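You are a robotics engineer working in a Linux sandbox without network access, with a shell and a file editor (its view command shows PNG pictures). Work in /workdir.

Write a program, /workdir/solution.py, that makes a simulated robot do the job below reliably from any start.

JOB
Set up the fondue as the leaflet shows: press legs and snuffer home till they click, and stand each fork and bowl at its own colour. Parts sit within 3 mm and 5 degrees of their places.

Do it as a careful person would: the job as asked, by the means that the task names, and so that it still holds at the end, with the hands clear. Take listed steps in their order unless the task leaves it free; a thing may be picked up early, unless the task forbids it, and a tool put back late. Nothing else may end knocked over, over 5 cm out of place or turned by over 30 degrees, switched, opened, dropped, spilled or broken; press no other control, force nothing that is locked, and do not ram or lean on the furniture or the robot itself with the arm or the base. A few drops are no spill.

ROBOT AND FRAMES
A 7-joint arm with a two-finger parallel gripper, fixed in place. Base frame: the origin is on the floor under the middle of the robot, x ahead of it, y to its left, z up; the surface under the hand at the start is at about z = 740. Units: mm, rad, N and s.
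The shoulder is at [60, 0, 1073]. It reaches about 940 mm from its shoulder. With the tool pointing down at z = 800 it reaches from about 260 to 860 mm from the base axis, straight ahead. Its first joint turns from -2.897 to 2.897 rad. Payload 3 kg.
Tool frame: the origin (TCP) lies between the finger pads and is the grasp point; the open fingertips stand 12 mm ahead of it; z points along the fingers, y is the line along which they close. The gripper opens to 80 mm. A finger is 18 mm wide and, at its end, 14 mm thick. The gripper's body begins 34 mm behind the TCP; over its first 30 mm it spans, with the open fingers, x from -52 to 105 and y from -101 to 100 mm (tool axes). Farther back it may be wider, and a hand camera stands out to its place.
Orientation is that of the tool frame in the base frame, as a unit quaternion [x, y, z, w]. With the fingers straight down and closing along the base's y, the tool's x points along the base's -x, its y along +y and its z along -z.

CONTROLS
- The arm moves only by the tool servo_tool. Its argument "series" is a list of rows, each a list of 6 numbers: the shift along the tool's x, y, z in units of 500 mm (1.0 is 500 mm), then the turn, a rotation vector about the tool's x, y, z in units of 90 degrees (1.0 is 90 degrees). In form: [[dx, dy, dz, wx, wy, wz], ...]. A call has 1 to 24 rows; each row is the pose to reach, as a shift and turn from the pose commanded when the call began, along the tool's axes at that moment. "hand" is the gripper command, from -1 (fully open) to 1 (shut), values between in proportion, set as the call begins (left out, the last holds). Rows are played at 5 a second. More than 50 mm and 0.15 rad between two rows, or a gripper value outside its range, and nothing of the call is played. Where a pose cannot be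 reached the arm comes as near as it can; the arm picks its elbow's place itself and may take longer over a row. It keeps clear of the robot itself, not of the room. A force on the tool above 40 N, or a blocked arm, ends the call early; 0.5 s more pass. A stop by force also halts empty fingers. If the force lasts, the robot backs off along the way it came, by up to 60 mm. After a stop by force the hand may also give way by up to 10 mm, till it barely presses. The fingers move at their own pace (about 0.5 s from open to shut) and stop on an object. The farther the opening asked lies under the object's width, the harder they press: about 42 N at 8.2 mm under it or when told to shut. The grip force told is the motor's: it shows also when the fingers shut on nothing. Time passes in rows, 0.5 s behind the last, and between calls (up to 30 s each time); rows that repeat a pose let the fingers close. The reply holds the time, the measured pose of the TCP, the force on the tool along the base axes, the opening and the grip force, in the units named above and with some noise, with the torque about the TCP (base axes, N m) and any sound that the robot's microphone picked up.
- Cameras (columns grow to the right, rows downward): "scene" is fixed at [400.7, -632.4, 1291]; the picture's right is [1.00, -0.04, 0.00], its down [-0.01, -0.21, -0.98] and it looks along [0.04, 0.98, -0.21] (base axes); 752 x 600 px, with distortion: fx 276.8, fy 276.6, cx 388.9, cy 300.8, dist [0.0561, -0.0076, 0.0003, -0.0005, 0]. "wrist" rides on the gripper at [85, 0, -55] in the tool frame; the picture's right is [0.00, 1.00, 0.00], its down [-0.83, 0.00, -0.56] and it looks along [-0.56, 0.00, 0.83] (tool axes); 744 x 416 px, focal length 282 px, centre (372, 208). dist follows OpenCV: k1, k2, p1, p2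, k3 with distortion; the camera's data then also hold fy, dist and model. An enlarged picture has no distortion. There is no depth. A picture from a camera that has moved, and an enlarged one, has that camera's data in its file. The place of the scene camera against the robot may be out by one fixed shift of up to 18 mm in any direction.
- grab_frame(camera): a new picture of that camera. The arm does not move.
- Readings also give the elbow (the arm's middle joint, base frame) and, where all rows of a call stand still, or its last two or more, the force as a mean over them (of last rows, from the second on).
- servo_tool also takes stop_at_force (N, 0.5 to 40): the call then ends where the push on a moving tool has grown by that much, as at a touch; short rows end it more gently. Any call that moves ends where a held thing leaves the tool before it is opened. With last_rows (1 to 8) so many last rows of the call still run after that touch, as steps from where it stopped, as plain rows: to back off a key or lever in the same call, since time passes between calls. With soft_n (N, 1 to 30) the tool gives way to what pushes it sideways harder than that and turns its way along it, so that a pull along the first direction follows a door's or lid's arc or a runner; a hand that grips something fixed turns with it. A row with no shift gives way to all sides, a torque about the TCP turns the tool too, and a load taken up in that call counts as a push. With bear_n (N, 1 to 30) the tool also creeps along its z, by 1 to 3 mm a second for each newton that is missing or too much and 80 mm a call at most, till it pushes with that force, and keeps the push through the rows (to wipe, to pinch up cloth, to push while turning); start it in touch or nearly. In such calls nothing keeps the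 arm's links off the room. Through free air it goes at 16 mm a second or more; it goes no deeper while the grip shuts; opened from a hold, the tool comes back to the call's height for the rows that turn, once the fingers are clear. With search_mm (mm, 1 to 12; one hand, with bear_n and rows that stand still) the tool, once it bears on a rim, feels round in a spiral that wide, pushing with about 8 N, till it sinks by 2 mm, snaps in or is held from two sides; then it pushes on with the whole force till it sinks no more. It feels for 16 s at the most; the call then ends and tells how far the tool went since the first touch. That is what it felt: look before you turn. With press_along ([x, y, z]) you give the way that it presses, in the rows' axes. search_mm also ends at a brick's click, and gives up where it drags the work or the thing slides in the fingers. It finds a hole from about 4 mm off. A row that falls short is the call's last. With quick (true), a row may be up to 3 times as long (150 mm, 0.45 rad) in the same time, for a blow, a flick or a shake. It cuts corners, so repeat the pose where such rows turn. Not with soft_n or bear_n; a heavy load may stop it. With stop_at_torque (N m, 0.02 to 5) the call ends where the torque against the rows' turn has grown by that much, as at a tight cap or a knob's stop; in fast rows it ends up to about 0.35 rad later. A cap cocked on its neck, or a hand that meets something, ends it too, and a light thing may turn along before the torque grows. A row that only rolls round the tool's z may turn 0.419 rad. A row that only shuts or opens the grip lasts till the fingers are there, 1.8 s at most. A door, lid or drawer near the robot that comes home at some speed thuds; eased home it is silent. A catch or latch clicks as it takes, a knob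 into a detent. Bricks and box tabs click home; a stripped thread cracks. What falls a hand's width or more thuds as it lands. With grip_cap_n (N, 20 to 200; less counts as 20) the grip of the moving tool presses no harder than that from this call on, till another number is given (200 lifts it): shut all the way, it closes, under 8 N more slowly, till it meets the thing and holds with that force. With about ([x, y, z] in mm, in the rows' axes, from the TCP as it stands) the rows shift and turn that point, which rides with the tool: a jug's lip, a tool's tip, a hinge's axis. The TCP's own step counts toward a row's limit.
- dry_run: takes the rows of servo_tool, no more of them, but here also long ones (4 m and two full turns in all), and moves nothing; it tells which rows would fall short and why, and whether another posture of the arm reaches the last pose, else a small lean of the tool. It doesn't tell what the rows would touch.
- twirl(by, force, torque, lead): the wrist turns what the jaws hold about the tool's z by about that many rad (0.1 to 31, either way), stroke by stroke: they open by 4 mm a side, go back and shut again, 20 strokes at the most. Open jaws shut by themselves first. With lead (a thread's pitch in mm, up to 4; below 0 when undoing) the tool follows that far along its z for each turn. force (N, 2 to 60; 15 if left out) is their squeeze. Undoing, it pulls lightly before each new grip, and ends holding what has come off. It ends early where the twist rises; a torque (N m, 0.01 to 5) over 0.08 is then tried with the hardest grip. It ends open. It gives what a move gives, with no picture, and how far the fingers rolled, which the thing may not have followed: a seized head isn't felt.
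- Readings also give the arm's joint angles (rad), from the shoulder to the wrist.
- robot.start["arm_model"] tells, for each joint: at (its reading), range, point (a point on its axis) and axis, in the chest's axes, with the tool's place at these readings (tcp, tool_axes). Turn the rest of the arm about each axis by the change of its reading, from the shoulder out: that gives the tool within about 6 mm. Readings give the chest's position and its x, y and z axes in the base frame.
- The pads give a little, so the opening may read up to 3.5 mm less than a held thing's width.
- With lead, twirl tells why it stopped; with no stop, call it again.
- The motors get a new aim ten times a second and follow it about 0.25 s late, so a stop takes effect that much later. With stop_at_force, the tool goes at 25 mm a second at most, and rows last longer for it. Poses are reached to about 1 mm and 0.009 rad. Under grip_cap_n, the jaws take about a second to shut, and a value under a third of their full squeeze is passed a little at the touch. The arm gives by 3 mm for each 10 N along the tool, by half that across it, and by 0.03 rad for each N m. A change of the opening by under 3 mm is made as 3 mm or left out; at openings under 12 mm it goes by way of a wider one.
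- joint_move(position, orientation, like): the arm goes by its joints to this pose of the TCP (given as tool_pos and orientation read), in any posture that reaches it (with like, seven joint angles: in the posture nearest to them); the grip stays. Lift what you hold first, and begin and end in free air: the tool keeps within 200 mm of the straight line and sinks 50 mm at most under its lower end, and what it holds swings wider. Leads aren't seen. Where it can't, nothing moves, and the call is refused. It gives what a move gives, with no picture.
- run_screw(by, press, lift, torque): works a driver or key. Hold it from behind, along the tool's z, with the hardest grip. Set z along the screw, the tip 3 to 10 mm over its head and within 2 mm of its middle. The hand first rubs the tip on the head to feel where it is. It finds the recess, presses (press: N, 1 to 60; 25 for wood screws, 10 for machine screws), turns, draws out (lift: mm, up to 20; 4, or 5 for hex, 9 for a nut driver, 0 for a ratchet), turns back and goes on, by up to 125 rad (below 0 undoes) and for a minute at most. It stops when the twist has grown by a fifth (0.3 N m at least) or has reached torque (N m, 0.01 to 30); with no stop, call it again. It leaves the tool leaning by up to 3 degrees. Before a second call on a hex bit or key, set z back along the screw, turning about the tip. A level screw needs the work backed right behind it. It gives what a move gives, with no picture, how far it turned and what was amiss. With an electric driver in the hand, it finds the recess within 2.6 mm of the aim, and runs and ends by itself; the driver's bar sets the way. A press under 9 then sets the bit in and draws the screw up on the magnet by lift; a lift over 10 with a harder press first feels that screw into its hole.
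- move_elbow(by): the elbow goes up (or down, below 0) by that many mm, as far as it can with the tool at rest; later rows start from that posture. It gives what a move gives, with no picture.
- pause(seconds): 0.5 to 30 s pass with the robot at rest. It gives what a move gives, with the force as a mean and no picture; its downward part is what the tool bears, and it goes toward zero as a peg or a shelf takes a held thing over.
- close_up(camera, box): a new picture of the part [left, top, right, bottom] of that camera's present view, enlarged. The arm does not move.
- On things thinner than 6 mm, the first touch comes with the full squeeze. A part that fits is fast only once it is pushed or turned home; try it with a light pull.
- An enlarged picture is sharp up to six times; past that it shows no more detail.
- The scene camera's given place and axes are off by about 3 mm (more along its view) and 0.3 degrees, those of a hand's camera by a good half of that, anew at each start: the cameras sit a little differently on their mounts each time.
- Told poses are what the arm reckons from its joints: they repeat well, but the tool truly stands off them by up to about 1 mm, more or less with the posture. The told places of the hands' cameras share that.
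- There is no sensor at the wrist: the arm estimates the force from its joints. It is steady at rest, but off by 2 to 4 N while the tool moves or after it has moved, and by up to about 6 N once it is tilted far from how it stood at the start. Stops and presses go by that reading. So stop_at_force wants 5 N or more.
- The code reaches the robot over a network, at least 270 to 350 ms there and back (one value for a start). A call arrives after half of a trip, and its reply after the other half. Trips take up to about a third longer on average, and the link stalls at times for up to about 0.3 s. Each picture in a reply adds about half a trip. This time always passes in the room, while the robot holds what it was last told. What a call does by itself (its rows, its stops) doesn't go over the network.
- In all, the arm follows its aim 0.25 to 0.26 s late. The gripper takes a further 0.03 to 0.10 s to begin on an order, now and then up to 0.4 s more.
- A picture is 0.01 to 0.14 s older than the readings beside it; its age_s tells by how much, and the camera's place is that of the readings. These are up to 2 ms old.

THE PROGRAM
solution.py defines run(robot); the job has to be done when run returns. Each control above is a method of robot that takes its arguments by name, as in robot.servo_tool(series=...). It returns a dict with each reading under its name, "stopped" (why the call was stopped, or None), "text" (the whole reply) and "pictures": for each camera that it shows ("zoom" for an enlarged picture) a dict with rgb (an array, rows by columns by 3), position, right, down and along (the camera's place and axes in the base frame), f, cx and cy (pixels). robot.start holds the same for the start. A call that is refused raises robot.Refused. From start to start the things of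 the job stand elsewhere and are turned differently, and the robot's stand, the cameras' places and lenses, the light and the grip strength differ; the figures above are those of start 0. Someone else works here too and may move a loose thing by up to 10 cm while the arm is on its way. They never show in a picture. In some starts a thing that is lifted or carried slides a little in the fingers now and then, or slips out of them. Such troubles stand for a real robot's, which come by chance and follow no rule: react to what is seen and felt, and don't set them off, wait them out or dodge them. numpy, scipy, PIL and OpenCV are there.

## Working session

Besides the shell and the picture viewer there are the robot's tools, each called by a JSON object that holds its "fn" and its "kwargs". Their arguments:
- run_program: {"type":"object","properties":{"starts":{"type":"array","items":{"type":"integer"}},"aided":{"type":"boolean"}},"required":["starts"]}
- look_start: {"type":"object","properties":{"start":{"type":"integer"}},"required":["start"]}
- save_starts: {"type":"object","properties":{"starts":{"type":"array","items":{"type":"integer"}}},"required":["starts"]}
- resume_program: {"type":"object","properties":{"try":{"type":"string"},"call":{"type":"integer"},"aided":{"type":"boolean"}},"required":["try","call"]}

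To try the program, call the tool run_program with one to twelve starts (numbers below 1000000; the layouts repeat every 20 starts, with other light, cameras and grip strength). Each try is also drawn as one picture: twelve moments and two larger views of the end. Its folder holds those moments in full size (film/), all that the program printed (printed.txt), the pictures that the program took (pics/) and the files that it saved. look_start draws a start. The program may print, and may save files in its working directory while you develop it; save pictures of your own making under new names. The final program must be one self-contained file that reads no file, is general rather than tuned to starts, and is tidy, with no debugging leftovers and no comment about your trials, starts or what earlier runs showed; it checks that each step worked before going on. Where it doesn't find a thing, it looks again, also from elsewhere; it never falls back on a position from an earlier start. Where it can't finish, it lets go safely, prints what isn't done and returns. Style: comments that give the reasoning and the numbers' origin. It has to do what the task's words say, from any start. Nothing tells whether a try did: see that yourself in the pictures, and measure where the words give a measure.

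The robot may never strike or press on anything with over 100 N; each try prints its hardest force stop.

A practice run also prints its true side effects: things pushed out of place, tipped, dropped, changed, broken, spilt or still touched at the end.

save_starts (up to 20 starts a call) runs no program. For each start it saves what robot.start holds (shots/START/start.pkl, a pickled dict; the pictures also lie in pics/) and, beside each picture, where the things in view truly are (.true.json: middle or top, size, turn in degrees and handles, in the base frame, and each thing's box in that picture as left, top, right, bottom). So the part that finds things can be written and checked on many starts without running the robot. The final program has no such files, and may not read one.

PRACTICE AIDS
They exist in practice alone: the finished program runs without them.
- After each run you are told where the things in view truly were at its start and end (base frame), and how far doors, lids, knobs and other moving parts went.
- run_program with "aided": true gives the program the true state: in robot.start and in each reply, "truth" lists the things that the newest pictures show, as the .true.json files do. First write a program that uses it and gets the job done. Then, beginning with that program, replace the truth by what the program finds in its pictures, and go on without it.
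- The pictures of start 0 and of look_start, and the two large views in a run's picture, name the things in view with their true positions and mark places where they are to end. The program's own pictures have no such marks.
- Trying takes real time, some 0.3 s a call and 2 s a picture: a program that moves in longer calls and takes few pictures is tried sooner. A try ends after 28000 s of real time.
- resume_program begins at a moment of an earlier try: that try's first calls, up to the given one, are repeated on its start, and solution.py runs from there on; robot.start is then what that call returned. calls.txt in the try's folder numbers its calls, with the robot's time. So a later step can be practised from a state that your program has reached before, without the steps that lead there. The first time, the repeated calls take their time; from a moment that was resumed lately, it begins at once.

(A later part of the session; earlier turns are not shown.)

```bash
cd /workdir; cat src/c_planning.py src/d_arm.py
```

```text
# ---------------------------------------------------------------------------------------------
# Planning: where the hand has room, and which posture of the arm lasts through a whole move
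# ---------------------------------------------------------------------------------------------

def box(x, y, z, step):
    """Points on the faces of a box."""
    ticks = [np.linspace(a, b, 1 + int(np.ceil(abs(b - a) / step))) for a, b in (x, y, z)]
    points = np.stack(np.meshgrid(*ticks, indexing="ij"), -1)
    on_face = np.ones(points.shape[:3], bool)
    on_face[1:-1, 1:-1, 1:-1] = False
    return points[on_face]


def finger_points(gap):
    """Both fingers in the tool frame: 14 mm thick at the tip and 26 mm at the shank."""
    one = box((-9, 9), (0, 14), (-35, 11.5), 3.6)
    one[:, 1] = gap / 2 + one[:, 1] * np.interp(one[:, 2], (-22, -6), (26 / 14, 1))
    return np.vstack([one, one * (1, -1, 1)])


# The rest of the hand in the tool frame, measured in side views: the gripper's body, the block
# opposite the camera, the camera's bracket and housing, and the arm's last link with its grip.
HAND = np.vstack([
    box((-19, 19), (-101, 101), (-55, -35), 11), box((-27, 27), (-101, 101), (-105, -55), 14),
    box((-52, -25), (-17, 17), (-80, -44), 10), box((30, 80), (-8, 8), (-98, -75), 12),
    *[segment((a[0], y, a[1]), (b[0], y, b[1]), 4)[0] for y in (-13, 0, 13)
      for a, b in (((76, -62), (97, -49)), ((97, -49), (113, -70)), ((113, -70), (92, -84)))],
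    *[circle(0, 0, z, 45, 20)[0] for z in (-110, -135, -165)],
    box((-22, 22), (-92, -44), (-165, -120), 15)])
LINK_RADIUS = 70  # covers the wrist's joints and the forearm


class Relief:
    """Height maps of everything on the table, each grown sideways by one of the margins. All
    approaches are vertical, so what is above these maps can be reached and left."""

    MARGINS = (0.6, 4, 8, 14, 20, LINK_RADIUS)
    HALF = 700  # half the side of the mapped square around the board

    def __init__(self, board, things, shoulder):
        self.board, self.into, self.maps = board, inv(board), {}
        chunks = sorted((carried(self.into @ thing.pose, chunk) for thing in things
                         for chunk in thing.shape.chunks), key=lambda c: c[:, 2].max())
        chunks.append(circle(*carried(self.into, shoulder) + 70 * UP, 90, 24)[0])  # own column
        for margin in self.MARGINS:
            cell = max(0.7, margin / 5)
            x = np.arange(-self.HALF, self.HALF, cell, dtype=np.float32)
            heights = np.zeros((len(x), len(x)), np.float32)
            for chunk in chunks:
                grown = (chunk[:, None, :2] + circle(0, 0, 0, margin, 12)[0][:, :2]).reshape(-1, 2)
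                hull = cv2.convexHull(np.rint((grown + self.HALF) / cell).astype(np.int32))
                cv2.fillConvexPoly(heights, hull, float(chunk[:, 2].max()))
            # The leaflet, an A3 sheet at up to 66 degrees, stands 170 mm or more behind the
            # board's middle. Beyond the trays, whatever lies there is given 120 mm.
            y = x[:, None] + margin
            leaflet = np.clip(2.2 * (y - 170), 0, 280) * (abs(x) < 310 + margin)
            unknown = np.float32(120) * ((y > 300) | (abs(x) + margin > 580))
            self.maps[margin] = cell, np.maximum(heights, np.maximum(leaflet, unknown))

    def depth(self, points, margin, floor=0.0):
        """How far the points (base frame) lie under the map, or under a floor above the table."""
        cell, heights = self.maps[margin]
        local = carried(self.into, points)
        at = np.clip(np.rint((local[..., :2] + self.HALF) / cell), 0, len(heights) - 1).astype(int)
        return np.maximum(heights[at[..., 1], at[..., 0]], floor) - local[..., 2]

    def lift(self, poses, cloud, margin, floor=0.0):
        """For each tool pose, how far it must rise to bring the cloud (tool frame) clear."""
        return self.depth(carried(poses, cloud), margin, floor).max(1)

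    def tightness(self, poses, gap, floor=TRAY):
        """A cost for how close the hand comes to things at each pose; infinite if it touches.
        The body always gets the next wider margin, and stays over the trays' rims."""
        cost, fingers = np.full(len(poses), np.inf), finger_points(gap)
        for narrow, wide, price in zip(self.MARGINS, self.MARGINS[1:], (5, 2, 0.6, 0)):
            cost[(self.lift(poses, fingers, narrow, floor) < -0.5)
                 & (self.lift(poses, HAND, wide, RIMS) < -7)] = price
        return cost

    def clear_height(self, way, cloud):
        """The least height of the TCP at which the cloud passes along the way. Close to the two
        ends the margin narrows, as it must where a part stands beside another."""
        poses = np.array([way[0], *subdivided(way, 10, 0.08)])
        from_end = np.min([norm(poses[:, :2, 3] - end[:2, 3], axis=1)
                           + 100 * norm(poses[:, :3, 0] - end[:3, 0], axis=1)
                           for end in (way[0], way[-1])], 0)
        level = np.searchsorted((12, 30, 50), from_end)
        return max((poses[level == k, 2, 3]
                    + self.lift(poses[level == k], cloud, self.MARGINS[k], CLUTTER)).max()
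                   for k in set(level))

    def travel(self, start, end):
        """The corners of a way that takes the empty hand up, across and down."""
        z = self.clear_height([start, end], np.vstack([HAND, finger_points(20),
                                                       finger_points(80)])) + 25
        if z < min(start[2, 3], end[2, 3]):
            return [end]
        return [at_height(start, max(z, start[2, 3])), at_height(end, max(z, end[2, 3])), end]

    def carries(self, start, end, cloud, leave):
        """Level ways from over start to over end, each as low as it can be: straight, or in an
        arc round the board's middle, where the stove grows. With their costs, the least first.
        They pass at least `leave` over the end, so that the empty hand can go back by them.
        A swing towards the table's edge, just before the trays, costs extra; so one kind of arc
        comes in over the board first and goes round afterwards."""
        centre = self.board[:3, 3]
        a, b = start[:3, 3] - centre, end[:3, 3] - centre
        sweep_angle = wrapped(bearing(b) - bearing(a))
        roll = turn_vector(start[:3, :3].T @ end[:3, :3])
        ways = [[start, end]]
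        for angle in (sweep_angle, sweep_angle - np.copysign(2 * np.pi, sweep_angle)):
            for bulge, power in ((0, 1), (50, 1), (0, 1.5)):
                s = np.linspace(0, 1, 17)
                radii = (norm(b[:2]) + (1 - s) ** power * (norm(a[:2]) - norm(b[:2]))
                         + bulge * np.sin(np.pi * s))
                ways.append([pose(centre + radius * heading(bearing(a) + share * angle),
                                  start[:3, :3] @ turn(share * roll))
                             for radius, share in zip(radii, s ** power)])
        options = []
        for way in ways:
            z = max(self.clear_height(way, cloud) + 12, start[2, 3] + 15, end[2, 3] + leave)
            way = [at_height(T, z) for T in way]
            length = sum(apart(A, B)[0] for A, B in zip(way, way[1:]))
            forwards = -(self.into @ np.array(way))[:, 1, 3]
            swing = max(forwards.max() - max(forwards[0], forwards[-1], 100), 0)
            options.append(((z - end[2, 3]) / 80 + length / 700 + swing / 50, way))
        return sorted(options, key=lambda option: option[0])


class Chain:
    """The arm's kinematics, for many postures at once."""

    def __init__(self, start):
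        model = start["arm_model"]
        chest = pose(start["chest position"], np.array(start["chest axes"]).T)
        self.at, (self.low, self.high) = np.array(model["at"]), np.array(model["range"]).T
        self.low[3] = 0.6  # the elbow is straight at 0.47 rad, and near that the arm tracks badly
        self.points = carried(chest, model["point"])
        self.axes = unit(np.array(model["axis"]) @ chest[:3, :3].T)
        self.crosses = [np.cross(np.eye(3), axis) for axis in self.axes]
        self.tool = chest @ pose(model["tcp"], squared_up(np.array(model["tool_axes"]).T))
        self.shoulder = self.points[0]

    def forward(self, q):
        """The TCP, the tool's axes, and each joint's point and axis."""
        R, t = np.tile(np.eye(3), (len(q), 1, 1)), np.zeros((len(q), 3))
        points, axes = np.empty((2, len(q), 7, 3))
        for i, K in enumerate(self.crosses):
            points[:, i], axes[:, i] = R @ self.points[i] + t, R @ self.axes[i]
            angle = (q[:, i] - self.at[i])[:, None, None]
            R = R @ (np.eye(3) + np.sin(angle) * K + (1 - np.cos(angle)) * (K @ K))
            t = points[:, i] - R @ self.points[i]
        return R @ self.tool[:3, 3] + t, R @ self.tool[:3, :3], points, axes

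    def step(self, q, T, centring=None):
        """One least-motion step towards T, as the robot makes them; with centring, the spare
        freedom moves the joints off their limits. Also gives the miss before the step (mm, a
        radian counting 300) and the elbow, a point in the forearm and the wrist's two joints."""
        tcp, R, points, axes = self.forward(q)
        D = T[..., :3, :3] @ R.transpose(0, 2, 1)
        twist = (D - D.transpose(0, 2, 1))[:, [2, 0, 1], [1, 2, 0]] / np.sqrt(
            np.maximum(1 + np.trace(D, axis1=1, axis2=2), 1e-6))[:, None]
        miss = np.c_[(T[..., :3, 3] - tcp) / 300, twist]
        Jt = np.concatenate([np.cross(axes, tcp[:, None] - points) / 300, axes], 2)
        # A joint that is pushed against its limit drops out, and the others make up for it.
        push = (Jt @ np.linalg.solve(Jt.transpose(0, 2, 1) @ Jt + 1e-4 * np.eye(6),
                                     miss[..., None]))[..., 0]
        Jt[((q <= self.low) & (push < 0)) | ((q >= self.high) & (push > 0))] = 0
        J, drift = Jt.transpose(0, 2, 1), np.zeros_like(q)
        if centring is not None:
            drift = 0.01 / (q - self.low + 0.1) ** 2 - 0.01 / (self.high - q + 0.1) ** 2
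            drift *= centring * np.minimum(1, 0.15 / (abs(drift).max(1, keepdims=True) + 1e-9))
        move = drift + (Jt @ np.linalg.solve(J @ Jt + 1e-4 * np.eye(6),
                                             miss[..., None] - J @ drift[..., None]))[..., 0]
        move *= np.minimum(1, 0.4 / (abs(move).max(1, keepdims=True) + 1e-9))
        elbow, wrist, head = points[:, 3], points[:, 4], tcp - 207 * R[:, :, 2]
        return (np.clip(q + move, self.low, self.high), 300 * norm(miss, axis=1),
                np.stack([elbow, (elbow + 2 * wrist) / 3, wrist, head], 1))

    def slack(self, q, miss, links, relief):
        """Each posture's least angle to a joint limit; -1 if it misses the pose, if the wrist or
        forearm would touch something, or if the elbow is farther back than the robot allows."""
        free = ((relief.depth(links[:, 1:], LINK_RADIUS).max(1) < -LINK_RADIUS)
                & (links[:, 0, 0] > self.shoulder[0] - 135))
        return np.where(free & (miss < 3), np.minimum(q - self.low, self.high - q).min(1), -1)

    def postures(self, poses, count, relief, varied=False):
        """For each pose, count postures from scattered beginnings, and their slack. They are the
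        best for that pose, or, if varied, also those that may suit what comes after it."""
        T = np.repeat(poses, count, 0)
        centring = np.linspace(0, 1, len(T))[:, None] ** 4 if varied else 1.0
        spread = np.random.default_rng(0).uniform([-1.2, -0.3, -1, 1.3, -2.5, 0, -3.3],
                                                  [1.2, 1, 1, 2.8, 2.5, 1.8, 1.8], (len(T), 7))
        spread[:, 0] += bearing((T[:, :3, 3] - self.shoulder).T)
        q = np.clip(spread, self.low, self.high)
        for i in range(45):
            q, miss, links = self.step(q, T, centring if i < 40 else None)
        return q, self.slack(q, miss, links, relief)

    def follow(self, q, way, relief):
        """Where the postures q end if the tool is servoed along the way, and their least slack."""
        least = np.full(len(q), np.inf)
        for T in subdivided(way, 25, 0.1):
            before = q
            for _ in range(3):
                q, miss, links = self.step(q, T)
            # A joint that races is near a singularity, where the real arm may go another way.
            least = np.minimum.reduce([least, self.slack(q, miss, links, relief),
                                       0.6 - abs(q - before).max(1)])
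            if least.max() < 0:
                break
        return q, least


def strain(slack):
    """A cost for coming near a joint limit. The real joints stray from the reckoned ones by some
    0.02 rad, and the aim is corrected by a few mm on the way. At a limit, six joints remain."""
    return np.where(slack < 0, np.inf, 10 * np.maximum(0.35 - slack, 0) + 4 * (slack < 0.06))


# ---------------------------------------------------------------------------------------------
# The arm
# ---------------------------------------------------------------------------------------------

CAMERA = (85, 0, -55)  # the wrist camera's place in the tool frame, as the task gives it


class Mishap(Exception):
    """A step did not go as it should."""


class Lost(Mishap):
    """A mishap that leaves the part's place in doubt."""


class SeatLost(Mishap):
    """A mishap that leaves the place of the part's seat in doubt."""


class Arm:
    """Moves in base-frame poses. Rows count from the pose last commanded, which is kept in `aim`;
    `tool` is the measured pose."""

    def __init__(self, robot):
        self.robot, self.chain, self.clicks = robot, Chain(robot.start), 0
        # The pictures' places and the tool's readings differ by a fixed shift of about 1 mm in the
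        # base frame. It is added to all readings, or it would count twice after a half turn.
        camera = camera_pose(robot.start["pictures"]["wrist"])
        tool = pose(robot.start["tool_pos"], self.chain.tool[:3, :3])
        self.bias = camera[:3, 3] - carried(tool, CAMERA)
        self.mount = self.told_mount = inv(shifted(tool, self.bias)) @ camera
        self.cast = np.ones(3)
        self.read(robot.start)
        self.aim = self.tool

    def read(self, reply):
        self.tool = pose(self.bias + reply["tool_pos"],
                         Rotation.from_quat(reply["orientation"]).as_matrix())
        self.joints, self.gap = np.array(reply["joint angles"]), reply["finger_gap"]
        self.clicks += any(line.startswith("heard") and ("snap" in line or "click" in line)
                           for line in reply["text"].splitlines())
        return reply["stopped"]

    def rows(self, poses):
        return [[*(T[:3, 3] / 500), *(turn_vector(T[:3, :3]) / (90 * DEG))]
                for T in inv(self.aim) @ np.array(poses)]

    def play(self, poses, **options):
        """One row for each pose. Says whether the touch asked for ended the move."""
        for first in range(0, len(poses), 24):
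            some = poses[first:first + 24]
            stopped = self.read(self.robot.servo_tool(series=self.rows(some), **options))
            start, self.aim = self.aim, some[-1]
            if stopped and "as much as was asked" in stopped:
                line = unit(self.aim[:3, 3] - start[:3, 3])
                self.aim = shifted(start, line * (line @ (self.tool[:3, 3] - start[:3, 3])))
                return True
            if stopped:
                self.aim = self.tool
                raise Mishap(stopped.split(";")[0])
        return False

    def move(self, way, pace=40, **options):
        """Through free air, pace mm a row. At a joint limit the arm falls short without a word,
        so the end is checked; poses are normally reached to 1 mm and 0.009 rad."""
        distance, angle = np.max([apart(self.aim, T) for T in way], 0)
        if (distance > 0.1 or angle > 0.001) and self.play(
                subdivided([self.aim, *way], pace, min(pace / 250, 0.14)), **options):
            self.rise(20)
            raise Mishap("the hand met something")
        distance, angle = apart(self.tool, self.aim)
        if distance > 6 or angle > 0.06:
            self.aim = self.tool
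            raise Mishap(f"the arm fell {distance:.0f} mm short")

    def travel(self, way):
        """The arm cuts corners within a call, so each rise or descent is a call of its own.
        Straight descents lead in among the things, and stop at a touch."""
        stretch = []
        for T, then in zip(way, [*way[1:], None]):
            before = stretch[-1] if stretch else self.aim
            stretch.append(T)
            if then is None or np.ptp([before[2, 3], T[2, 3], then[2, 3]]) > 0.1:
                if unit(T[:3, 3] - self.aim[:3, 3])[2] < -0.999:
                    self.move(stretch, 15, stop_at_force=15)
                else:
                    self.move(stretch)
                stretch = []

    def reaches(self, way):
        """Whether the robot itself reckons that it can follow the way, cut down to 24 rows."""
        way = [way[int(round(i))] for i in np.linspace(0, len(way) - 1, min(len(way), 24))]
        return "would fall short" not in self.robot.dry_run(series=self.rows(way))

    def rise(self, by, pace=25):
        self.move([shifted(self.aim, UP * by)], pace)

    def lower(self, by, pace, force=7, **options):
        """Straight down until a touch; says whether there was one. The force reading wanders by
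        up to 4 N in motion, hence 7 N. Short rows keep the overshoot small."""
        return self.play(subdivided([self.aim, shifted(self.aim, -UP * by)], pace, 1),
                         stop_at_force=force, **options)

    def correct(self, goal, within, point=(0, 0, 0), angle=0.012):
        """Brings the measured tool to the goal, and above all this point (tool frame) of it. Each
        small step errs anew by some 0.4 mm, each small turn by 0.003 rad. So the last corrections
        are made only in part, and repeated until one turns out well."""
        for _ in range(6):
            off = carried(goal, point) - carried(self.tool, point)
            roll = turn_vector(goal[:3, :3] @ self.tool[:3, :3].T)
            if norm(roll) < angle and norm(off[:2]) < within and abs(off[2]) < 1.5:
                break
            share = 1 if norm(off) > 3 or norm(roll) > 0.015 else 0.7
            step = pose(share * off, turn(share * roll * (norm(roll) >= angle)))
            pivot = pose(carried(self.aim, point))
            self.move([pivot @ step @ inv(pivot) @ self.aim], 12)

    def jump(self, T, posture):
        stopped = self.read(self.robot.joint_move(
            position=list(T[:3, 3]), orientation=list(Rotation.from_matrix(T[:3, :3]).as_quat()),
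            like=list(posture)))
        self.aim = self.tool
        if stopped:
            raise Mishap(stopped.split(";")[0])

    def fingers(self, opening):
        self.play([self.aim], hand=hand_for(opening))

    def view(self, points=None):
        """A wrist picture, enlarged (up to the sharp six times) on the points if given."""
        whole = self.robot.start["pictures"]["wrist"]
        size, zoom = np.array(whole["rgb"].shape[1::-1]), 1
        if points is not None:
            v = carried(inv(self.tool @ self.mount), points)
            at = np.clip((whole["cx"], whole["cy"]) + whole["f"] * v[:, :2]
                         / np.maximum(v[:, 2:], 1), 0, size)
            zoom = min(6, *(size / (np.ptp(at, axis=0) + 24)))
        if zoom < 1.25:
            picture = self.robot.grab_frame(camera="wrist")["pictures"]["wrist"]
        else:
            half = size / zoom / 2
            middle = np.clip((at.min(0) + at.max(0)) / 2, half, size - half)
            corners = [int(round(c)) for c in (*(middle - half), *(middle + half))]
            picture = self.robot.close_up(camera="wrist", box=corners)["pictures"]["zoom"]
        return View(picture, self.told_mount, self.mount, self.gap, self.cast)


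def hand_for(opening):
    return float(np.clip(1 - opening / 40, -1, 1))
```

```bash
cd /workdir/dev; nproc; free -g | head -2; cat rp.py; cat ed.py; cat x; sed -n 1,140p ../src/a_shapes.py
```

```text
2
               total        used        free      shared  buff/cache   available
Mem:               3           0           3           0           0           3
"""offline access to a run's log"""
from vis import *
import pickle,time
np.set_printoptions(precision=2,suppress=True,linewidth=200)
def load_log(d):
    out=[]
    with open(d+'/log.pkl','rb') as f:
        while True:
            try: x=pickle.load(f)
            except EOFError: return out
            if isinstance(x,list): return x
            out.append(x)
class Run:
    def __init__(s,name):
        s.dir=glob.glob('/workdir/runs/%03d_*'%name)[0] if isinstance(name,int) else name
        s.log=load_log(s.dir)
        class R: start=s.full(0)
        s.job=Job(R()); s.told=s.job.arm.told_mount
        import re
        m=re.search(r'BOARD \[(.*?)\] (\S+) mount \[(.*?)\] \[(.*?)\]',open(s.dir+'/trace.txt').read())
        f=lambda x:np.array(x.split(),float)
        s.B=spin(float(m[2])*DEG,f(m[1])); s.iB=inv(s.B); s.mount=s.told@pose(f(m[3]),turn(f(m[4])))
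        s.job.board.pose=s.B; s.job.arm.mount=s.mount; s.scene=s.job.scene
        s.scene.parts=s.P=make_parts(s.job.board,list(zip(FORK_COLOURS,TUBES)),list(zip(BOWL_COLOURS,COASTERS)))
        s.cast=np.ones(3)
        m=re.search(r'cand \w+ bowl v(\d+)',open(s.dir+'/trace.txt').read())
        if m:
            ns=[i for i in range(1,int(m[1])) if s.log[i][0]=='grab_frame'][-4:]
            if ns: s.job.arm.cast=s.cast=colour_cast([s.view(i) for i in ns],s.B)
    def full(s,n):
        d=dict(s.log[n][2]); d['pictures']={k:dict(v,rgb=cv2.imdecode(v['rgb'],1)) for k,v in d.get('pictures',{}).items()}; return d
    def view(s,n):
        d=s.full(n); gap=[x[2]['finger_gap'] for x in s.log[:n+1] if 'finger_gap' in x[2]][-1]
        return View(d['pictures'].get('zoom') or d['pictures']['wrist'],s.told,s.mount,gap,s.cast)
    def b(s,T):
        L=s.iB@T; return '(%.1f %.1f %.1f lean %.1f yaw %.1f)'%(*L[:3,3],lean(L)/DEG,bearing(L[:3,0])/DEG)
def sub(f,a,b,n=1):
    f='/workdir/'+f; s=open(f).read(); assert a in s,(f,a); open(f,'w').write(s.replace(a,b) if n==0 else s.replace(a,b,n))
def between(f,a,b,new):
    f='/workdir/'+f; s=open(f).read(); i=s.index(a); j=s.index(b,i+1) if b else len(s); open(f,'w').write(s[:i]+new+s[j:])
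A,B,C,D,E,F=['src/%s.py'%n for n in ('a_shapes','b_vision','c_planning','d_arm','e_scene','f_job')]; H='dev/hook.py'
#!/bin/bash
# runs a script from stdin inside dev/
cd /workdir/dev; cat > _tmp$$.py; OMP_NUM_THREADS=1 python3 _tmp$$.py "$@"; rc=$?; rm _tmp$$.py; exit $rc
"""Sets up the fondue set as its leaflet shows.

The leaflet's order is: board (it lies ready), burner, snuffer, four legs, ring, pot, six forks,
three bowls. Every part goes through the same cycle: find it, plan a grasp and a low carry, take
it, see how it sits in the fingers, bring it over its seat, feel it home, let go, and look whether
it sits right. A part that has been moved, slips out or sits wrong is found again and goes through
the cycle anew. A fork that rests on its tube's rim leans by more than the task allows, so each is
then taken by its end and stood on its points.

Things are found by laying their known outlines over the edges in the wrist camera's pictures.
Poses are 4 x 4 matrices in the base frame; lengths are mm, angles rad, forces N.
"""
from collections import namedtuple
from contextlib import suppress
from copy import copy
from itertools import product

import cv2
import numpy as np
from numpy.linalg import inv, norm
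from scipy.optimize import least_squares, linear_sum_assignment
from scipy.spatial.transform import Rotation

DEG = np.pi / 180
UP = np.array([0.0, 0.0, 1.0])


# ---------------------------------------------------------------------------------------------
# Poses
# ---------------------------------------------------------------------------------------------

def pose(place=(0, 0, 0), axes=np.eye(3)):
    T = np.eye(4)
    T[:3, :3], T[:3, 3] = axes, place
    return T


def turn(vector):
    return cv2.Rodrigues(np.array(vector, float))[0]


def spin(angle, place=(0, 0, 0)):
    return pose(place, turn(UP * angle))


def turn_vector(axes):
    return Rotation.from_matrix(axes).as_rotvec()


def squared_up(axes):
    u, _, v = np.linalg.svd(axes)
    return u @ v


def carried(T, points):
    """The points moved by a pose, or by each of a stack of poses."""
    place = T[:3, 3] if T.ndim == 2 else T[:, None, :3, 3]
    return np.asarray(points, float) @ np.swapaxes(T[..., :3, :3], -1, -2) + place


def stacked(places, turn_vectors=None):
    T = np.tile(np.eye(4), (len(places), 1, 1))
    T[:, :3, 3] = places
    if turn_vectors is not None:
        T[:, :3, :3] = Rotation.from_rotvec(turn_vectors).as_matrix()
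    return T


def shifted(T, by):
    return pose(T[:3, 3] + by, T[:3, :3])


def at_height(T, z):
    return shifted(T, UP * (z - T[2, 3]))


def unit(v):
    return v / (norm(v, axis=-1, keepdims=True) + 1e-12)


def heading(angle):
    return np.array([np.cos(angle), np.sin(angle), 0.0])


def bearing(v):
    return np.arctan2(v[1], v[0])


def wrapped(angle, period=2 * np.pi):
    return (angle + period / 2) % period - period / 2


def lean(T):
    """Angle between the pose's z axis and the vertical."""
    return np.arctan2(norm(T[:2, 2]), T[2, 2])


def lying(angle, z):
    """The pose at height z whose z axis is level and points to the bearing `angle`."""
    return pose(UP * z, np.c_[heading(angle + np.pi / 2), UP, heading(angle)])


def upright(T):
    """The pose turned by the least angle that makes its z axis vertical."""
    return pose(T[:3, 3], turn(unit(np.cross(T[:3, 2], UP)) * lean(T)) @ T[:3, :3])


def apart(A, B):
    """Distance and angle between two poses."""
    return norm(A[:3, 3] - B[:3, 3]), norm(turn_vector(A[:3, :3].T @ B[:3, :3]))


def subdivided(way, mm, rad):
    """The poses after way[0] along straight moves through way, at most mm and rad apart."""
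    out = []
    for A, B in zip(way, way[1:]):
        move, roll = B[:3, 3] - A[:3, 3], turn_vector(A[:3, :3].T @ B[:3, :3])
        n = max(1, int(np.ceil(max(norm(move) / mm, norm(roll) / rad))))
        out += [pose(A[:3, 3] + move * i / n, A[:3, :3] @ turn(roll * i / n))
                for i in range(1, n + 1)]
    return out


def tool_pose(place, facing, tilt=0.0):
    """The tool with its camera looking towards the bearing `facing`, and the fingers tilted that
    way from straight down. A positive tilt thus brings the camera low, a negative one high."""
    z = heading(facing) * np.sin(tilt) - UP * np.cos(tilt)
    x = -heading(facing) * np.cos(tilt) - UP * np.sin(tilt)
    return pose(place, np.c_[x, np.cross(z, x), z])


# ---------------------------------------------------------------------------------------------
# The set's parts. All sizes were triangulated from enlarged pictures (to about 0.2 mm). A part's
# origin is the middle of its foot and its z points up, as it stands in the finished set.
# ---------------------------------------------------------------------------------------------

def circle(x, y, z, r, n):
    """Points, and the steps from each to the next."""
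    a = np.arange(n) * 2 * np.pi / n
    return (np.c_[x + r * np.cos(a), y + r * np.sin(a), np.full(n, z)],
```

```bash
cd /workdir/dev; sed -n 140,340p ../src/a_shapes.py; cat hook.py
```

```text
    return (np.c_[x + r * np.cos(a), y + r * np.sin(a), np.full(n, z)],
            np.c_[-np.sin(a), np.cos(a), np.zeros(n)] * 2 * np.pi * r / n)


def segment(a, b, step=0.7):
    a, b = np.array(a, float), np.array(b, float)
    n = int(np.ceil(norm(b - a) / step))
    return a + (b - a) * ((np.arange(n) + 0.5) / n)[:, None], np.tile((b - a) / n, (n, 1))


def convex_chunks(x, y, z0, z1, r, bore):
    """The corners of convex pieces of a cylinder: sectors of a wide ring, else short lengths."""
    if bore > 20:
        corners = np.array([circle(x, y, z, radius, 24)[0] for z in (z0, z1)
                            for radius in (bore, r)])
        return [corners[:, [i - 1, i]].reshape(-1, 3) for i in range(24)]
    cuts = [circle(x, y, z, r, 24)[0] for z in np.linspace(z0, z1, 2 + int((z1 - z0) / 25))]
    return [np.vstack(pair) for pair in zip(cuts, cuts[1:])]


class Shape:
    """solids: cylinders (x, y, z0, z1, radius, bore), which hide and are in the way;
    sides: those stretches (x, y, z0, z1, radius) whose flanks show as two straight edges;
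    rims: circles (x, y, z, radius) and lines: pairs of points that show as edges;
    paint: (colour, points) that tell the part from others of its size;
    halo: points beside the paint, from which it stands out."""

    def __init__(self, solids, rims, sides=(), lines=(), paint=None, halo=()):
        self.solids, self.sides, self.halo = np.array(solids, float), sides, halo
        self.colour, self.spots = (paint[0], np.array(paint[1], float)) if paint else (None, None)
        self.pale = 0.75  # what a match counts without its paint, which glare or shade may hide
        edges = [circle(*rim, int(9 * rim[3])) for rim in rims]
        edges += [segment(*line) for line in lines]
        self.points, self.steps = (np.vstack(e) for e in zip(*edges))
        self.height = self.solids[:, 3].max()
        self.middle = UP * self.height / 2
        self.probe = self.spots[0] if paint else self.middle  # the point that searches go by
        self.hull = np.vstack([circle(x, y, z, r, int(np.clip(r / 2, 6, 36)))[0]
                               for x, y, z0, z1, r, _ in self.solids
                               for z in np.linspace(z0, z1, 2 + int((z1 - z0) / 12))])
        self.chunks = [chunk for solid in self.solids for chunk in convex_chunks(*solid)]

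    def sought(self):
        """The shape for a search, in which only its paint tells it from others."""
        shape = copy(self)
        shape.pale = 0.3
        return shape

    def holds(self, points, slack):
        """Which points (part frame) lie within one of the solids, each grown by slack."""
        x, y, z0, z1, r, bore = self.solids.T[:, :, None]
        out = np.hypot(points[:, 0] - x, points[:, 1] - y)
        return ((abs(2 * points[:, 2] - z0 - z1) < z1 - z0 + 2 * slack)
                & (out < r + slack) & (out > bore - slack)).any(0)

    def hides(self, points, eye, slack):
        """Which points (part frame) lie behind one of the solids, each shrunk by slack."""
        x, y, z0, z1, r, bore = self.solids.T[:, :, None]
        ray = eye - points
        rise = np.where(abs(ray[:, 2]) < 1e-6, 1e-6, ray[:, 2])
        a, b = (z0 + slack - points[:, 2]) / rise, (z1 - slack - points[:, 2]) / rise
        t0, t1 = np.maximum(np.minimum(a, b), 0), np.minimum(np.maximum(a, b), 1)
        px, py = points[:, 0] - x, points[:, 1] - y
        nearest = -(px * ray[:, 0] + py * ray[:, 1]) / (ray[:, 0] ** 2 + ray[:, 1] ** 2 + 1e-9)
        d0, d1, least = (np.hypot(px + t * ray[:, 0], py + t * ray[:, 1])
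                         for t in (t0, t1, np.clip(nearest, t0, t1)))
        return ((t0 < t1) & (least < r - slack) & (np.maximum(d0, d1) > bore + slack)).any(0)

    def outline(self, T, view, others=(), most=1500):
        """Points and directions (part frame) of the edges that the view sees of the part at T,
        evenly spread over the picture and 2 pixels apart at the least."""
        eye = carried(inv(T), view.eye)
        edges = [(self.points, self.steps)]
        for x, y, z0, z1, r in self.sides:
            to_eye = eye[:2] - (x, y)
            if norm(to_eye) > 1.5 * r:
                for side in (-1, 1):
                    at = r * heading(bearing(to_eye) + side * np.arccos(r / norm(to_eye)))
                    edges.append(segment(at + (x, y, z0), at + (x, y, z1)))
        points, steps = (np.vstack(e) for e in zip(*edges))
        rays = points - eye
        along = np.cumsum(view.f * norm(np.cross(steps, rays), axis=1) / (rays ** 2).sum(1))
        keep = np.unique(along // max(2, along[-1] / most), return_index=True)[1]
        points, steps = points[keep], steps[keep]
        seen = ~self.hides(points, eye, 0.45) & in_sight(carried(T, points), view.eye, others)
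        return points[seen], steps[seen]


def in_sight(points, eye, things):
    """Which points lie behind none of the things."""
    seen = np.ones(len(points), bool)
    for thing in things:
        into = inv(thing.pose)
        seen &= ~thing.shape.hides(carried(into, points), carried(into, eye), -0.8)
    return seen


# The table's height as the task gives it. Above it: the faces that things stand on, the trays'
# rims, and the tallest of the trays' fittings (the legs' cups).
TABLE = 740.0
TRAY, RAILS, DECK, RIMS, CLUTTER = 4.0, 12.0, 20.0, 15.0, 30.0

# Places on the board. Its y points to the fork tubes, its x along the pot's handles.
SOCKETS = [62 * heading(a * DEG) for a in (135, 45, 225, 315)]
TUBES = [118 * heading((35 + 22 * i) * DEG) for i in range(6)]
COASTERS = [106 * heading(a * DEG) for a in (310, 270, 230)]
FORK_COLOURS = ("white", "purple", "yellow", "green", "blue", "red")
BOWL_COLOURS = ("green", "yellow", "red")

BOARD = Shape(
    solids=[(0, 0, 0, DECK, 140, -9)]
    + [(x, y, DECK, 29, 11.1, 4.6) for x, y, _ in SOCKETS]
    + [(x, y, DECK, 26, 32.1, 30.3) for x, y, _ in [(0, 0, 0), *COASTERS]]
    + [(x, y, DECK, 75, 8.5, 6.0) for x, y, _ in TUBES],
    rims=[(x, y, 28.9, r) for x, y, _ in SOCKETS for r in (11.1, 4.65)]
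    + [(x, y, 25.8, r) for x, y, _ in [(0, 0, 0), *COASTERS] for r in (32.1, 30.3)]
    + [(x, y, 75, r) for x, y, _ in TUBES for r in (8.5, 6.0)],
    sides=[(x, y, 25, 73, 8.5) for x, y, _ in TUBES])
BOARD_EDGE = Shape(solids=[(0, 0, 0, DECK, 140, -9)], rims=[(0, 0, DECK, 139.5), (0, 0, 26, 31.2)])

BURNER = Shape(
    solids=[(0, 0, 0, 26, 28, -9), (0, 0, 26, 34, 23.5, -9), (0, 0, 34, 35, 22.5, -9)],
    rims=[(0, 0, 35, 20), (0, 0, 34.9, 22.5), (0, 0, 25.9, 28), (0, 0, 0.3, 27.8)],
    sides=[(0, 0, 3, 25, 28)],
    paint=("blue", [(0, 0, 35), *circle(0, 0, 35, 14, 8)[0]]))

SNUFFER = Shape(
    solids=[(0, 0, 0, 12, 28, -9), (0, 0, 12, 26, 8, -9), (0, 0, 26, 27, 7, -9)],
    rims=[(0, 0, 11.9, 28), (0, 0, 0, 28), (0, 0, 26.9, 7)],
    sides=[(0, 0, 1, 11, 28), (0, 0, 13, 25, 8)],
    paint=("dark", [(0, 0, 27), *circle(0, 0, 12, 20, 8)[0]]))

LEG = Shape(
    solids=[(0, 0, 0, 8, 3.5, -9), (0, 0, 8, 76, 6.5, -9), (0, 0, 76, 84, 3.5, -9)],
    rims=[(0, 0, 84, 2.7), (0, 0, 75.6, 6.3), (0, 0, 8.2, 6.4), (0, 0, 0.5, 3.1)],
    sides=[(0, 0, 1, 8, 3.5), (0, 0, 9, 75, 6.5), (0, 0, 76.5, 83, 3.5)])
CUP = Shape(solids=[(0, 0, 0, 25.5, 14, 7)], rims=[(0, 0, 25.5, 14)])
LEG_IN_CUP = Shape(
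    solids=[*CUP.solids, *LEG.solids],
    rims=[(0, 0, 84, 2.5), (0, 0, 75.6, 6.3), (0, 0, 25.5, 13.8), (0, 0, 25.5, 7.6), (0, 0, 0, 14)],
    sides=[(0, 0, 2, 24, 13.8), (0, 0, 27, 75, 6.5), (0, 0, 76.5, 83, 3.5)])

RING = Shape(
    solids=[(0, 0, 0, 9, 73, 51)],
    rims=[(0, 0, 8.9, 73), (0, 0, 8.9, 52.5), (0, 0, 0, 73), (0, 0, 0, 51)]
    + [(x, y, 8.9, 4.1) for x, y, _ in SOCKETS] * 2,
    paint=("dark", circle(0, 0, 9, 63, 12)[0]))

POT = Shape(
    solids=[(0, 0, 0, 6, 50, -9), (0, 0, 6, 9, 62.6, -9), (0, 0, 9, 75, 66, 62.6)]
    + [(x, y, 58, 63, 11, -9) for x in (-77, 77) for y in (-8, 8)],
    rims=[(0, 0, 75, 66), (0, 0, 75, 62.6)],
    lines=[((88 * x, -18, z), (88 * x, 18, z)) for x in (-1, 1) for z in (58, 63)]
    + [((67 * x, y, z), (88 * x, y, z)) for x in (-1, 1) for y in (-18, 18) for z in (58, 63)])


def bowl_shape(colour):
    return Shape(solids=[(0, 0, 1.5, 36, 28, -9)], sides=[(0, 0, 3, 34, 28)],
                 rims=[(0, 0, 36, 28), (0, 0, 35.9, 24.9), (0, 0, 0, 26)],
                 paint=(colour, [(0, 0, 32), *circle(0, 0, 32, 15, 6)[0],
                                 *circle(0, 0, 36, 26.5, 12)[0]]))


def fork_shape(colour, lies=False):
    """The origin is between the tines' points; the tines spread along x. The halo tells a fork
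    that lies flat from a tray's rim."""
    halo = [(x * s, 0, z) for s in (-1, 1) for x, z in (
        (6, 118), (6, 123), (10, 145), (10, 165), (10, 185), (2, 217), (2, 220))]
    return Shape(
        solids=[(0, 0, 0, 130, 2.15, -9), (0, 0, 130, 210, 6, -9)],
        rims=[(0, 0, 210, 4.6), (0, 0, 208.6, 6), (0, 0, 131.4, 6)],
        sides=[(0, 0, 32, 128, 2.15), (0, 0, 132, 170, 6), (0, 0, 170, 208, 6)],
        lines=[((3.0 * s, 0, 0), (3.5 * s, 0, 22)) for s in (-1, 1)],
        paint=(colour, [(0, 0, z) for z in (170, 138, 149, 160, 180, 191, 202)]),
        halo=halo if lies else ())


# The hand's camera looks along a held fork, whose near end fills the picture. But the far end
# says where the tines are, so its edges are counted several times.
HELD_FORK = Shape(
    solids=fork_shape("white").solids,
    rims=[(0, 0, 210, 4.6), (0, 0, 208.6, 6)] + [(0, 0, 131.4, 6)] * 3,
    sides=[(0, 0, 32, 128, 2.15)] * 2)


class Thing:
    """A shape and where it is believed to be (None while that isn't known)."""

    def __init__(self, name, shape, T=None):
        self.name, self.shape, self.pose = name, shape, T

    @property
    def middle(self):
        return carried(self.pose, self.shape.middle)

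    @property
    def hull(self):
        return carried(self.pose, self.shape.hull)


# ======================= DEV HOOK (never part of the final program) =======================
import pickle as _pk, time as _tm, functools as _ft, traceback as _tb
class _Log(list):
    def append2(s,x):
        with open('extra.pkl','ab') as f: _pk.dump(x,f)
    def append(s,x):
        if len(s)>1:
            with open('log.pkl','ab') as f:
                for y in s: _pk.dump(y,f)
            s.clear()
        list.append(s,x)
_T0=_tm.time(); _S={'n':0,'job':None,'views':0,'truth':{}, 'log':_Log()}
def _b(T):
    j=_S['job']
    if T is None: return 'None'
    B=j.board.pose if j.board.pose is not None else np.eye(4); L=inv(B)@T
    return '(%.1f %.1f %.1f lean %.1f yaw %.0f)'%(*L[:3,3],lean(L)/DEG,bearing(L[:3,0])/DEG)
_print=print
def print(*a,**k):
    with open('trace.txt','a') as f: _print(*a,file=f)
def _p(*a): print('[%d %.0fs]'%(_S['n'],_tm.time()-_T0),*a)
class _Rec:
    def __init__(s,r): s.r=r; s.start=r.start; s.Refused=r.Refused; _S['log'].append(('start',{},s.slim(r.start)))
    def slim(s,d):
        d=dict(d)
        if 'pictures' in d: d['pictures']={k:dict(v,rgb=cv2.imencode('.png',np.asarray(v['rgb']))[1]) for k,v in d['pictures'].items() if k!='scene'}
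        return d
    def __getattr__(s,k):
        def f(**kw):
            _S['n']+=1
            try: d=getattr(s.r,k)(**kw)
            except s.Refused as e:
                _S['log'].append((k,kw,{})); _p('   REFUSED',k,e,{a:np.round(b,2).tolist() for a,b in kw.items() if a in('position','like')},'from',_S['job'].arm.joints); raise
            _S['log'].append((k,kw,s.slim(d)))
            if d.get('truth'): _S['truth']=d['truth']
            heard=[l for l in d['text'].split('\n') if l.startswith('heard')]
            if d.get('stopped') or heard: _p('   ',k,'STOP',(d.get('stopped') or '')[:75],heard,'z',d['tool_pos'][2],'gap',d['finger_gap'])
            return d
        return f
def _wrap(cls,name,after=None,before=None):
    g=getattr(cls,name) if cls else globals()[name]
    @_ft.wraps(g)
    def f(*a,**k):
        if before: before(*a,**k)
        t=_tm.time()
        try: r=g(*a,**k)
        except Mishap as m:
            if not getattr(m,'told',0): _p('MISHAP in',name,m); m.told=1
            raise
        if after: after(r,_tm.time()-t,*a,**k)
        return r
    if cls: setattr(cls,name,f)
    else: globals()[name]=f
def _draw(view,shape,T,others=(),col=(255,0,255)):
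    if not hasattr(view,'dbg'): return
    P,_=shape.outline(T,view,others,400); P=carried(T,P)
    if len(P):
        for u in view.pixels(P)[view.shows(P)]: cv2.circle(view.dbg,(int(u[0]*16),int(u[1]*16)),12,col,-1,cv2.LINE_AA,4)
    cv2.imwrite('ov%03d.jpg'%view.n,view.dbg[::-1,::-1])
def _view(r,t,arm,*a,**k):
    r.n=_S['n']; r.dbg=np.clip(r.image[:,:,::-1],0,255).astype(np.uint8).copy(); cv2.imwrite('ov%03d.jpg'%r.n,r.dbg[::-1,::-1])
def _refined(r,t,sc,views,thing,T,spread,shape=None,*a,**k):
    if _S.get('quiet'): return
    _p('   see',thing.name,'v%d'%getattr(views[-1],'n',-1),_b(r[0]),'score %.2f'%r[1],'moved',(r[0][:3,3]-T[:3,3]).round(1)); _draw(views[-1],shape or thing.shape,r[0],sc.things(thing))
def _cand(r,t,sc,view,part,*a):
    _S['quiet']=0; _p('   cand',part.name,'v%d %.1fs'%(view.n,t),' | '.join('%s %.2f'%(_b(T),v) for T,v in r[:3]))
    if r: _draw(view,part.shape,r[0][0])
def _held(r,t,job,view,part,*a):
    D=job.held@inv(_S['h0']); _p('   held',part.name,'v%d'%view.n,'shift',D[:3,3].round(1),'turn',(turn_vector(D[:3,:3])/DEG).round(1),'score %.2f'%r,_b(part.pose),'WHOLE' if a else ''); _draw(view,part.shape,view.tool@job.held,col=(0,255,0)); _S['log'].append2(('held',view.n,part.name,_S['h0'],job.held))
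def _plan(r,t,job,part,*a,**k):
    if not r.grip: return _p('PLAN',part.name,_b(part.pose),'NONE %.1fs'%t)
    _p('PLAN',part.name,_b(part.pose),'%.1fs cost %.2f grip %.2f'%(t,r.cost,r.grip.cost),'pick',_b(part.pose@r.tool),'end',_b(r.way[-1]),'n',len(r.way))
_wrap(Arm,'view',_view); _wrap(Scene,'refined',_refined); _wrap(Scene,'candidates',_cand,lambda *a:_S.update(quiet=1))
_wrap(Job,'see_held',_held,lambda job,*a:_S.update(h0=job.held.copy())); _wrap(Job,'plan',_plan)
_wrap(Job,'__init__',before=lambda j,r:_S.update(job=j))
_wrap(Job,'study_board',lambda r,t,j:_p('BOARD',j.board.pose[:3,3].round(1),'%.2f'%(bearing(j.board.pose[:3,0])/DEG),'mount',(inv(j.arm.told_mount)@j.arm.mount)[:3,3].round(2),turn_vector((inv(j.arm.told_mount)@j.arm.mount)[:3,:3]).round(4),[p.name for p in j.scene.parts[8:]]))
_wrap(Job,'survey',lambda r,t,j:_p('SURVEY missing',[p.name for p in j.scene.parts if p.pose is None]))
_wrap(Job,'take',lambda r,t,j,p,*a:_p('  took gap',j.arm.gap,'held',(j.held@a[0].tool)[:3,3].round(1)))
_wrap(Job,'align',lambda r,t,j,p,*a:_p('  aligned off',((j.arm.tool@j.held)[:3,3]-j.scene.seat(p)[:3,3]).round(1),'lean %.1f'%(lean(j.arm.tool@j.held)/DEG)))
_wrap(Job,'put',lambda r,t,j,p,*a:_p('  put off',((j.arm.tool@j.held)[:3,3]-j.scene.seat(p)[:3,3]).round(1)))
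_wrap(Job,'check',lambda r,t,j,p,*a:_p('  SITS',p.name,r,'off',(p.middle-carried(j.scene.seat(p),p.shape.middle)).round(1) if p.pose is not None else None))
_wrap(Job,'righting_plan',lambda r,t,j,p:_p('PLANR',p.name,_b(p.pose),'%.1fs cost %.2f'%(t,r.cost),_b(r.pick)))
_wrap(Job,'seen_at_seat',lambda r,t,j,p,v:_p('  at seat',r,'off',(p.middle-carried(j.scene.seat(p),p.shape.middle)).round(1),'lean %.1f'%(lean(p.pose)/DEG),*(('tip',(p.pose[:3,3]-j.scene.seat(p)[:3,3]).round(1),'top in tool',carried(inv(j.arm.tool)@p.pose,UP*201).round(1),'tcp-tip %.1f'%((j.arm.tool[:3,3]-p.pose[:3,3])@unit(j.arm.tool[:3,1]*(1,1,0)))) if p in j.scene.forks else ())))
_wrap(Arm,'reaches',lambda r,t,a,w:r or _p('   DRY',_S['log'][-1][2]['text']))
_wrap(Arm,'jump',lambda r,t,a,T,q:_p('   jump err',abs(a.joints-q).max().round(2)))
_wrap(Job,'followed_pad',lambda r,t,j,p:_p('  PAD',None if r is None else (r@j.arm.tool[:3,1]).round(),'gap',j.arm.gap))
_wrap(Job,'centre_fork',lambda r,t,j,p,pl:_p('  centred',(p.pose[:3,3]-j.scene.seat(p)[:3,3]).round(1),'lean',(j.arm.tool[:3,:3].T@p.pose[:3,2]/DEG).round(2)[:2],'%.2f'%(lean(p.pose)/DEG),'tool lean %.2f'%(180-lean(j.arm.tool)/DEG),'offset %.0f'%(np.arcsin(pl.tool[0,1])/DEG),'trim %.2f'%(j.trim/DEG)))
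_wrap(Job,'replan',lambda r,t,j,p,pl:_p('REPLAN',p.name,_b(r.place),_b(r.way[-1]),'n',len(r.way)))
for _n in ('lift','balance','tip_over','bring','let_go','ascend','relay','look_at','go','find','hunt'): _wrap(Job,_n)
_run=run
def _resume(robot):
    import base64
    st=_pk.loads(base64.b64decode(RESUME['start'])); st['pictures']={k:dict(v,rgb=np.zeros((416,744,3),np.uint8)) for k,v in st['pictures'].items()}
    now=robot.start; rec=_Rec(robot); rec.start=st; _S['log'][0]=('start',{},rec.slim(st))
    j=Job(rec); j.arm.read(dict(now,stopped=None)); j.arm.aim=j.arm.tool; j.arm.clicks=0
    j.board.pose=np.array(RESUME['B']); j.arm.mount=np.array(RESUME['mount'])
    _p('BOARD',j.board.pose[:3,3].round(1),'%.2f'%(bearing(j.board.pose[:3,0])/DEG),'mount',(inv(j.arm.told_mount)@j.arm.mount)[:3,3].round(2),turn_vector((inv(j.arm.told_mount)@j.arm.mount)[:3,:3]).round(4))
    j.scene.parts=make_parts(j.board,list(zip(FORK_COLOURS,TUBES)),list(zip(BOWL_COLOURS,COASTERS)))
    for p in j.scene.parts[:RESUME['done']]: p.pose=j.scene.seat(p); p.done=True; p.untouched=False
    if RESUME.get('survey',1): j.survey()
    if 'SCRIPT' in globals(): SCRIPT(j)
    else: j.finish()
def run(robot):
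    try:
        if globals().get('RESUME'): _resume(robot)
        elif globals().get('ONLY_SURVEY'):
            j=Job(_Rec(robot)); j.find_board(); j.study_board(); j.survey()
        else: _run(_Rec(robot))
    except Exception: print(_tb.format_exc())
    finally:
        _S['log'].append(('end',{},{})); _S['log'].append(('end',{},{})); _S['log'].append(('end',{},{})); import resource; _p('END cpu %.0f mem %.0f'%(_tm.process_time(),resource.getrusage(0).ru_maxrss/1000))
```

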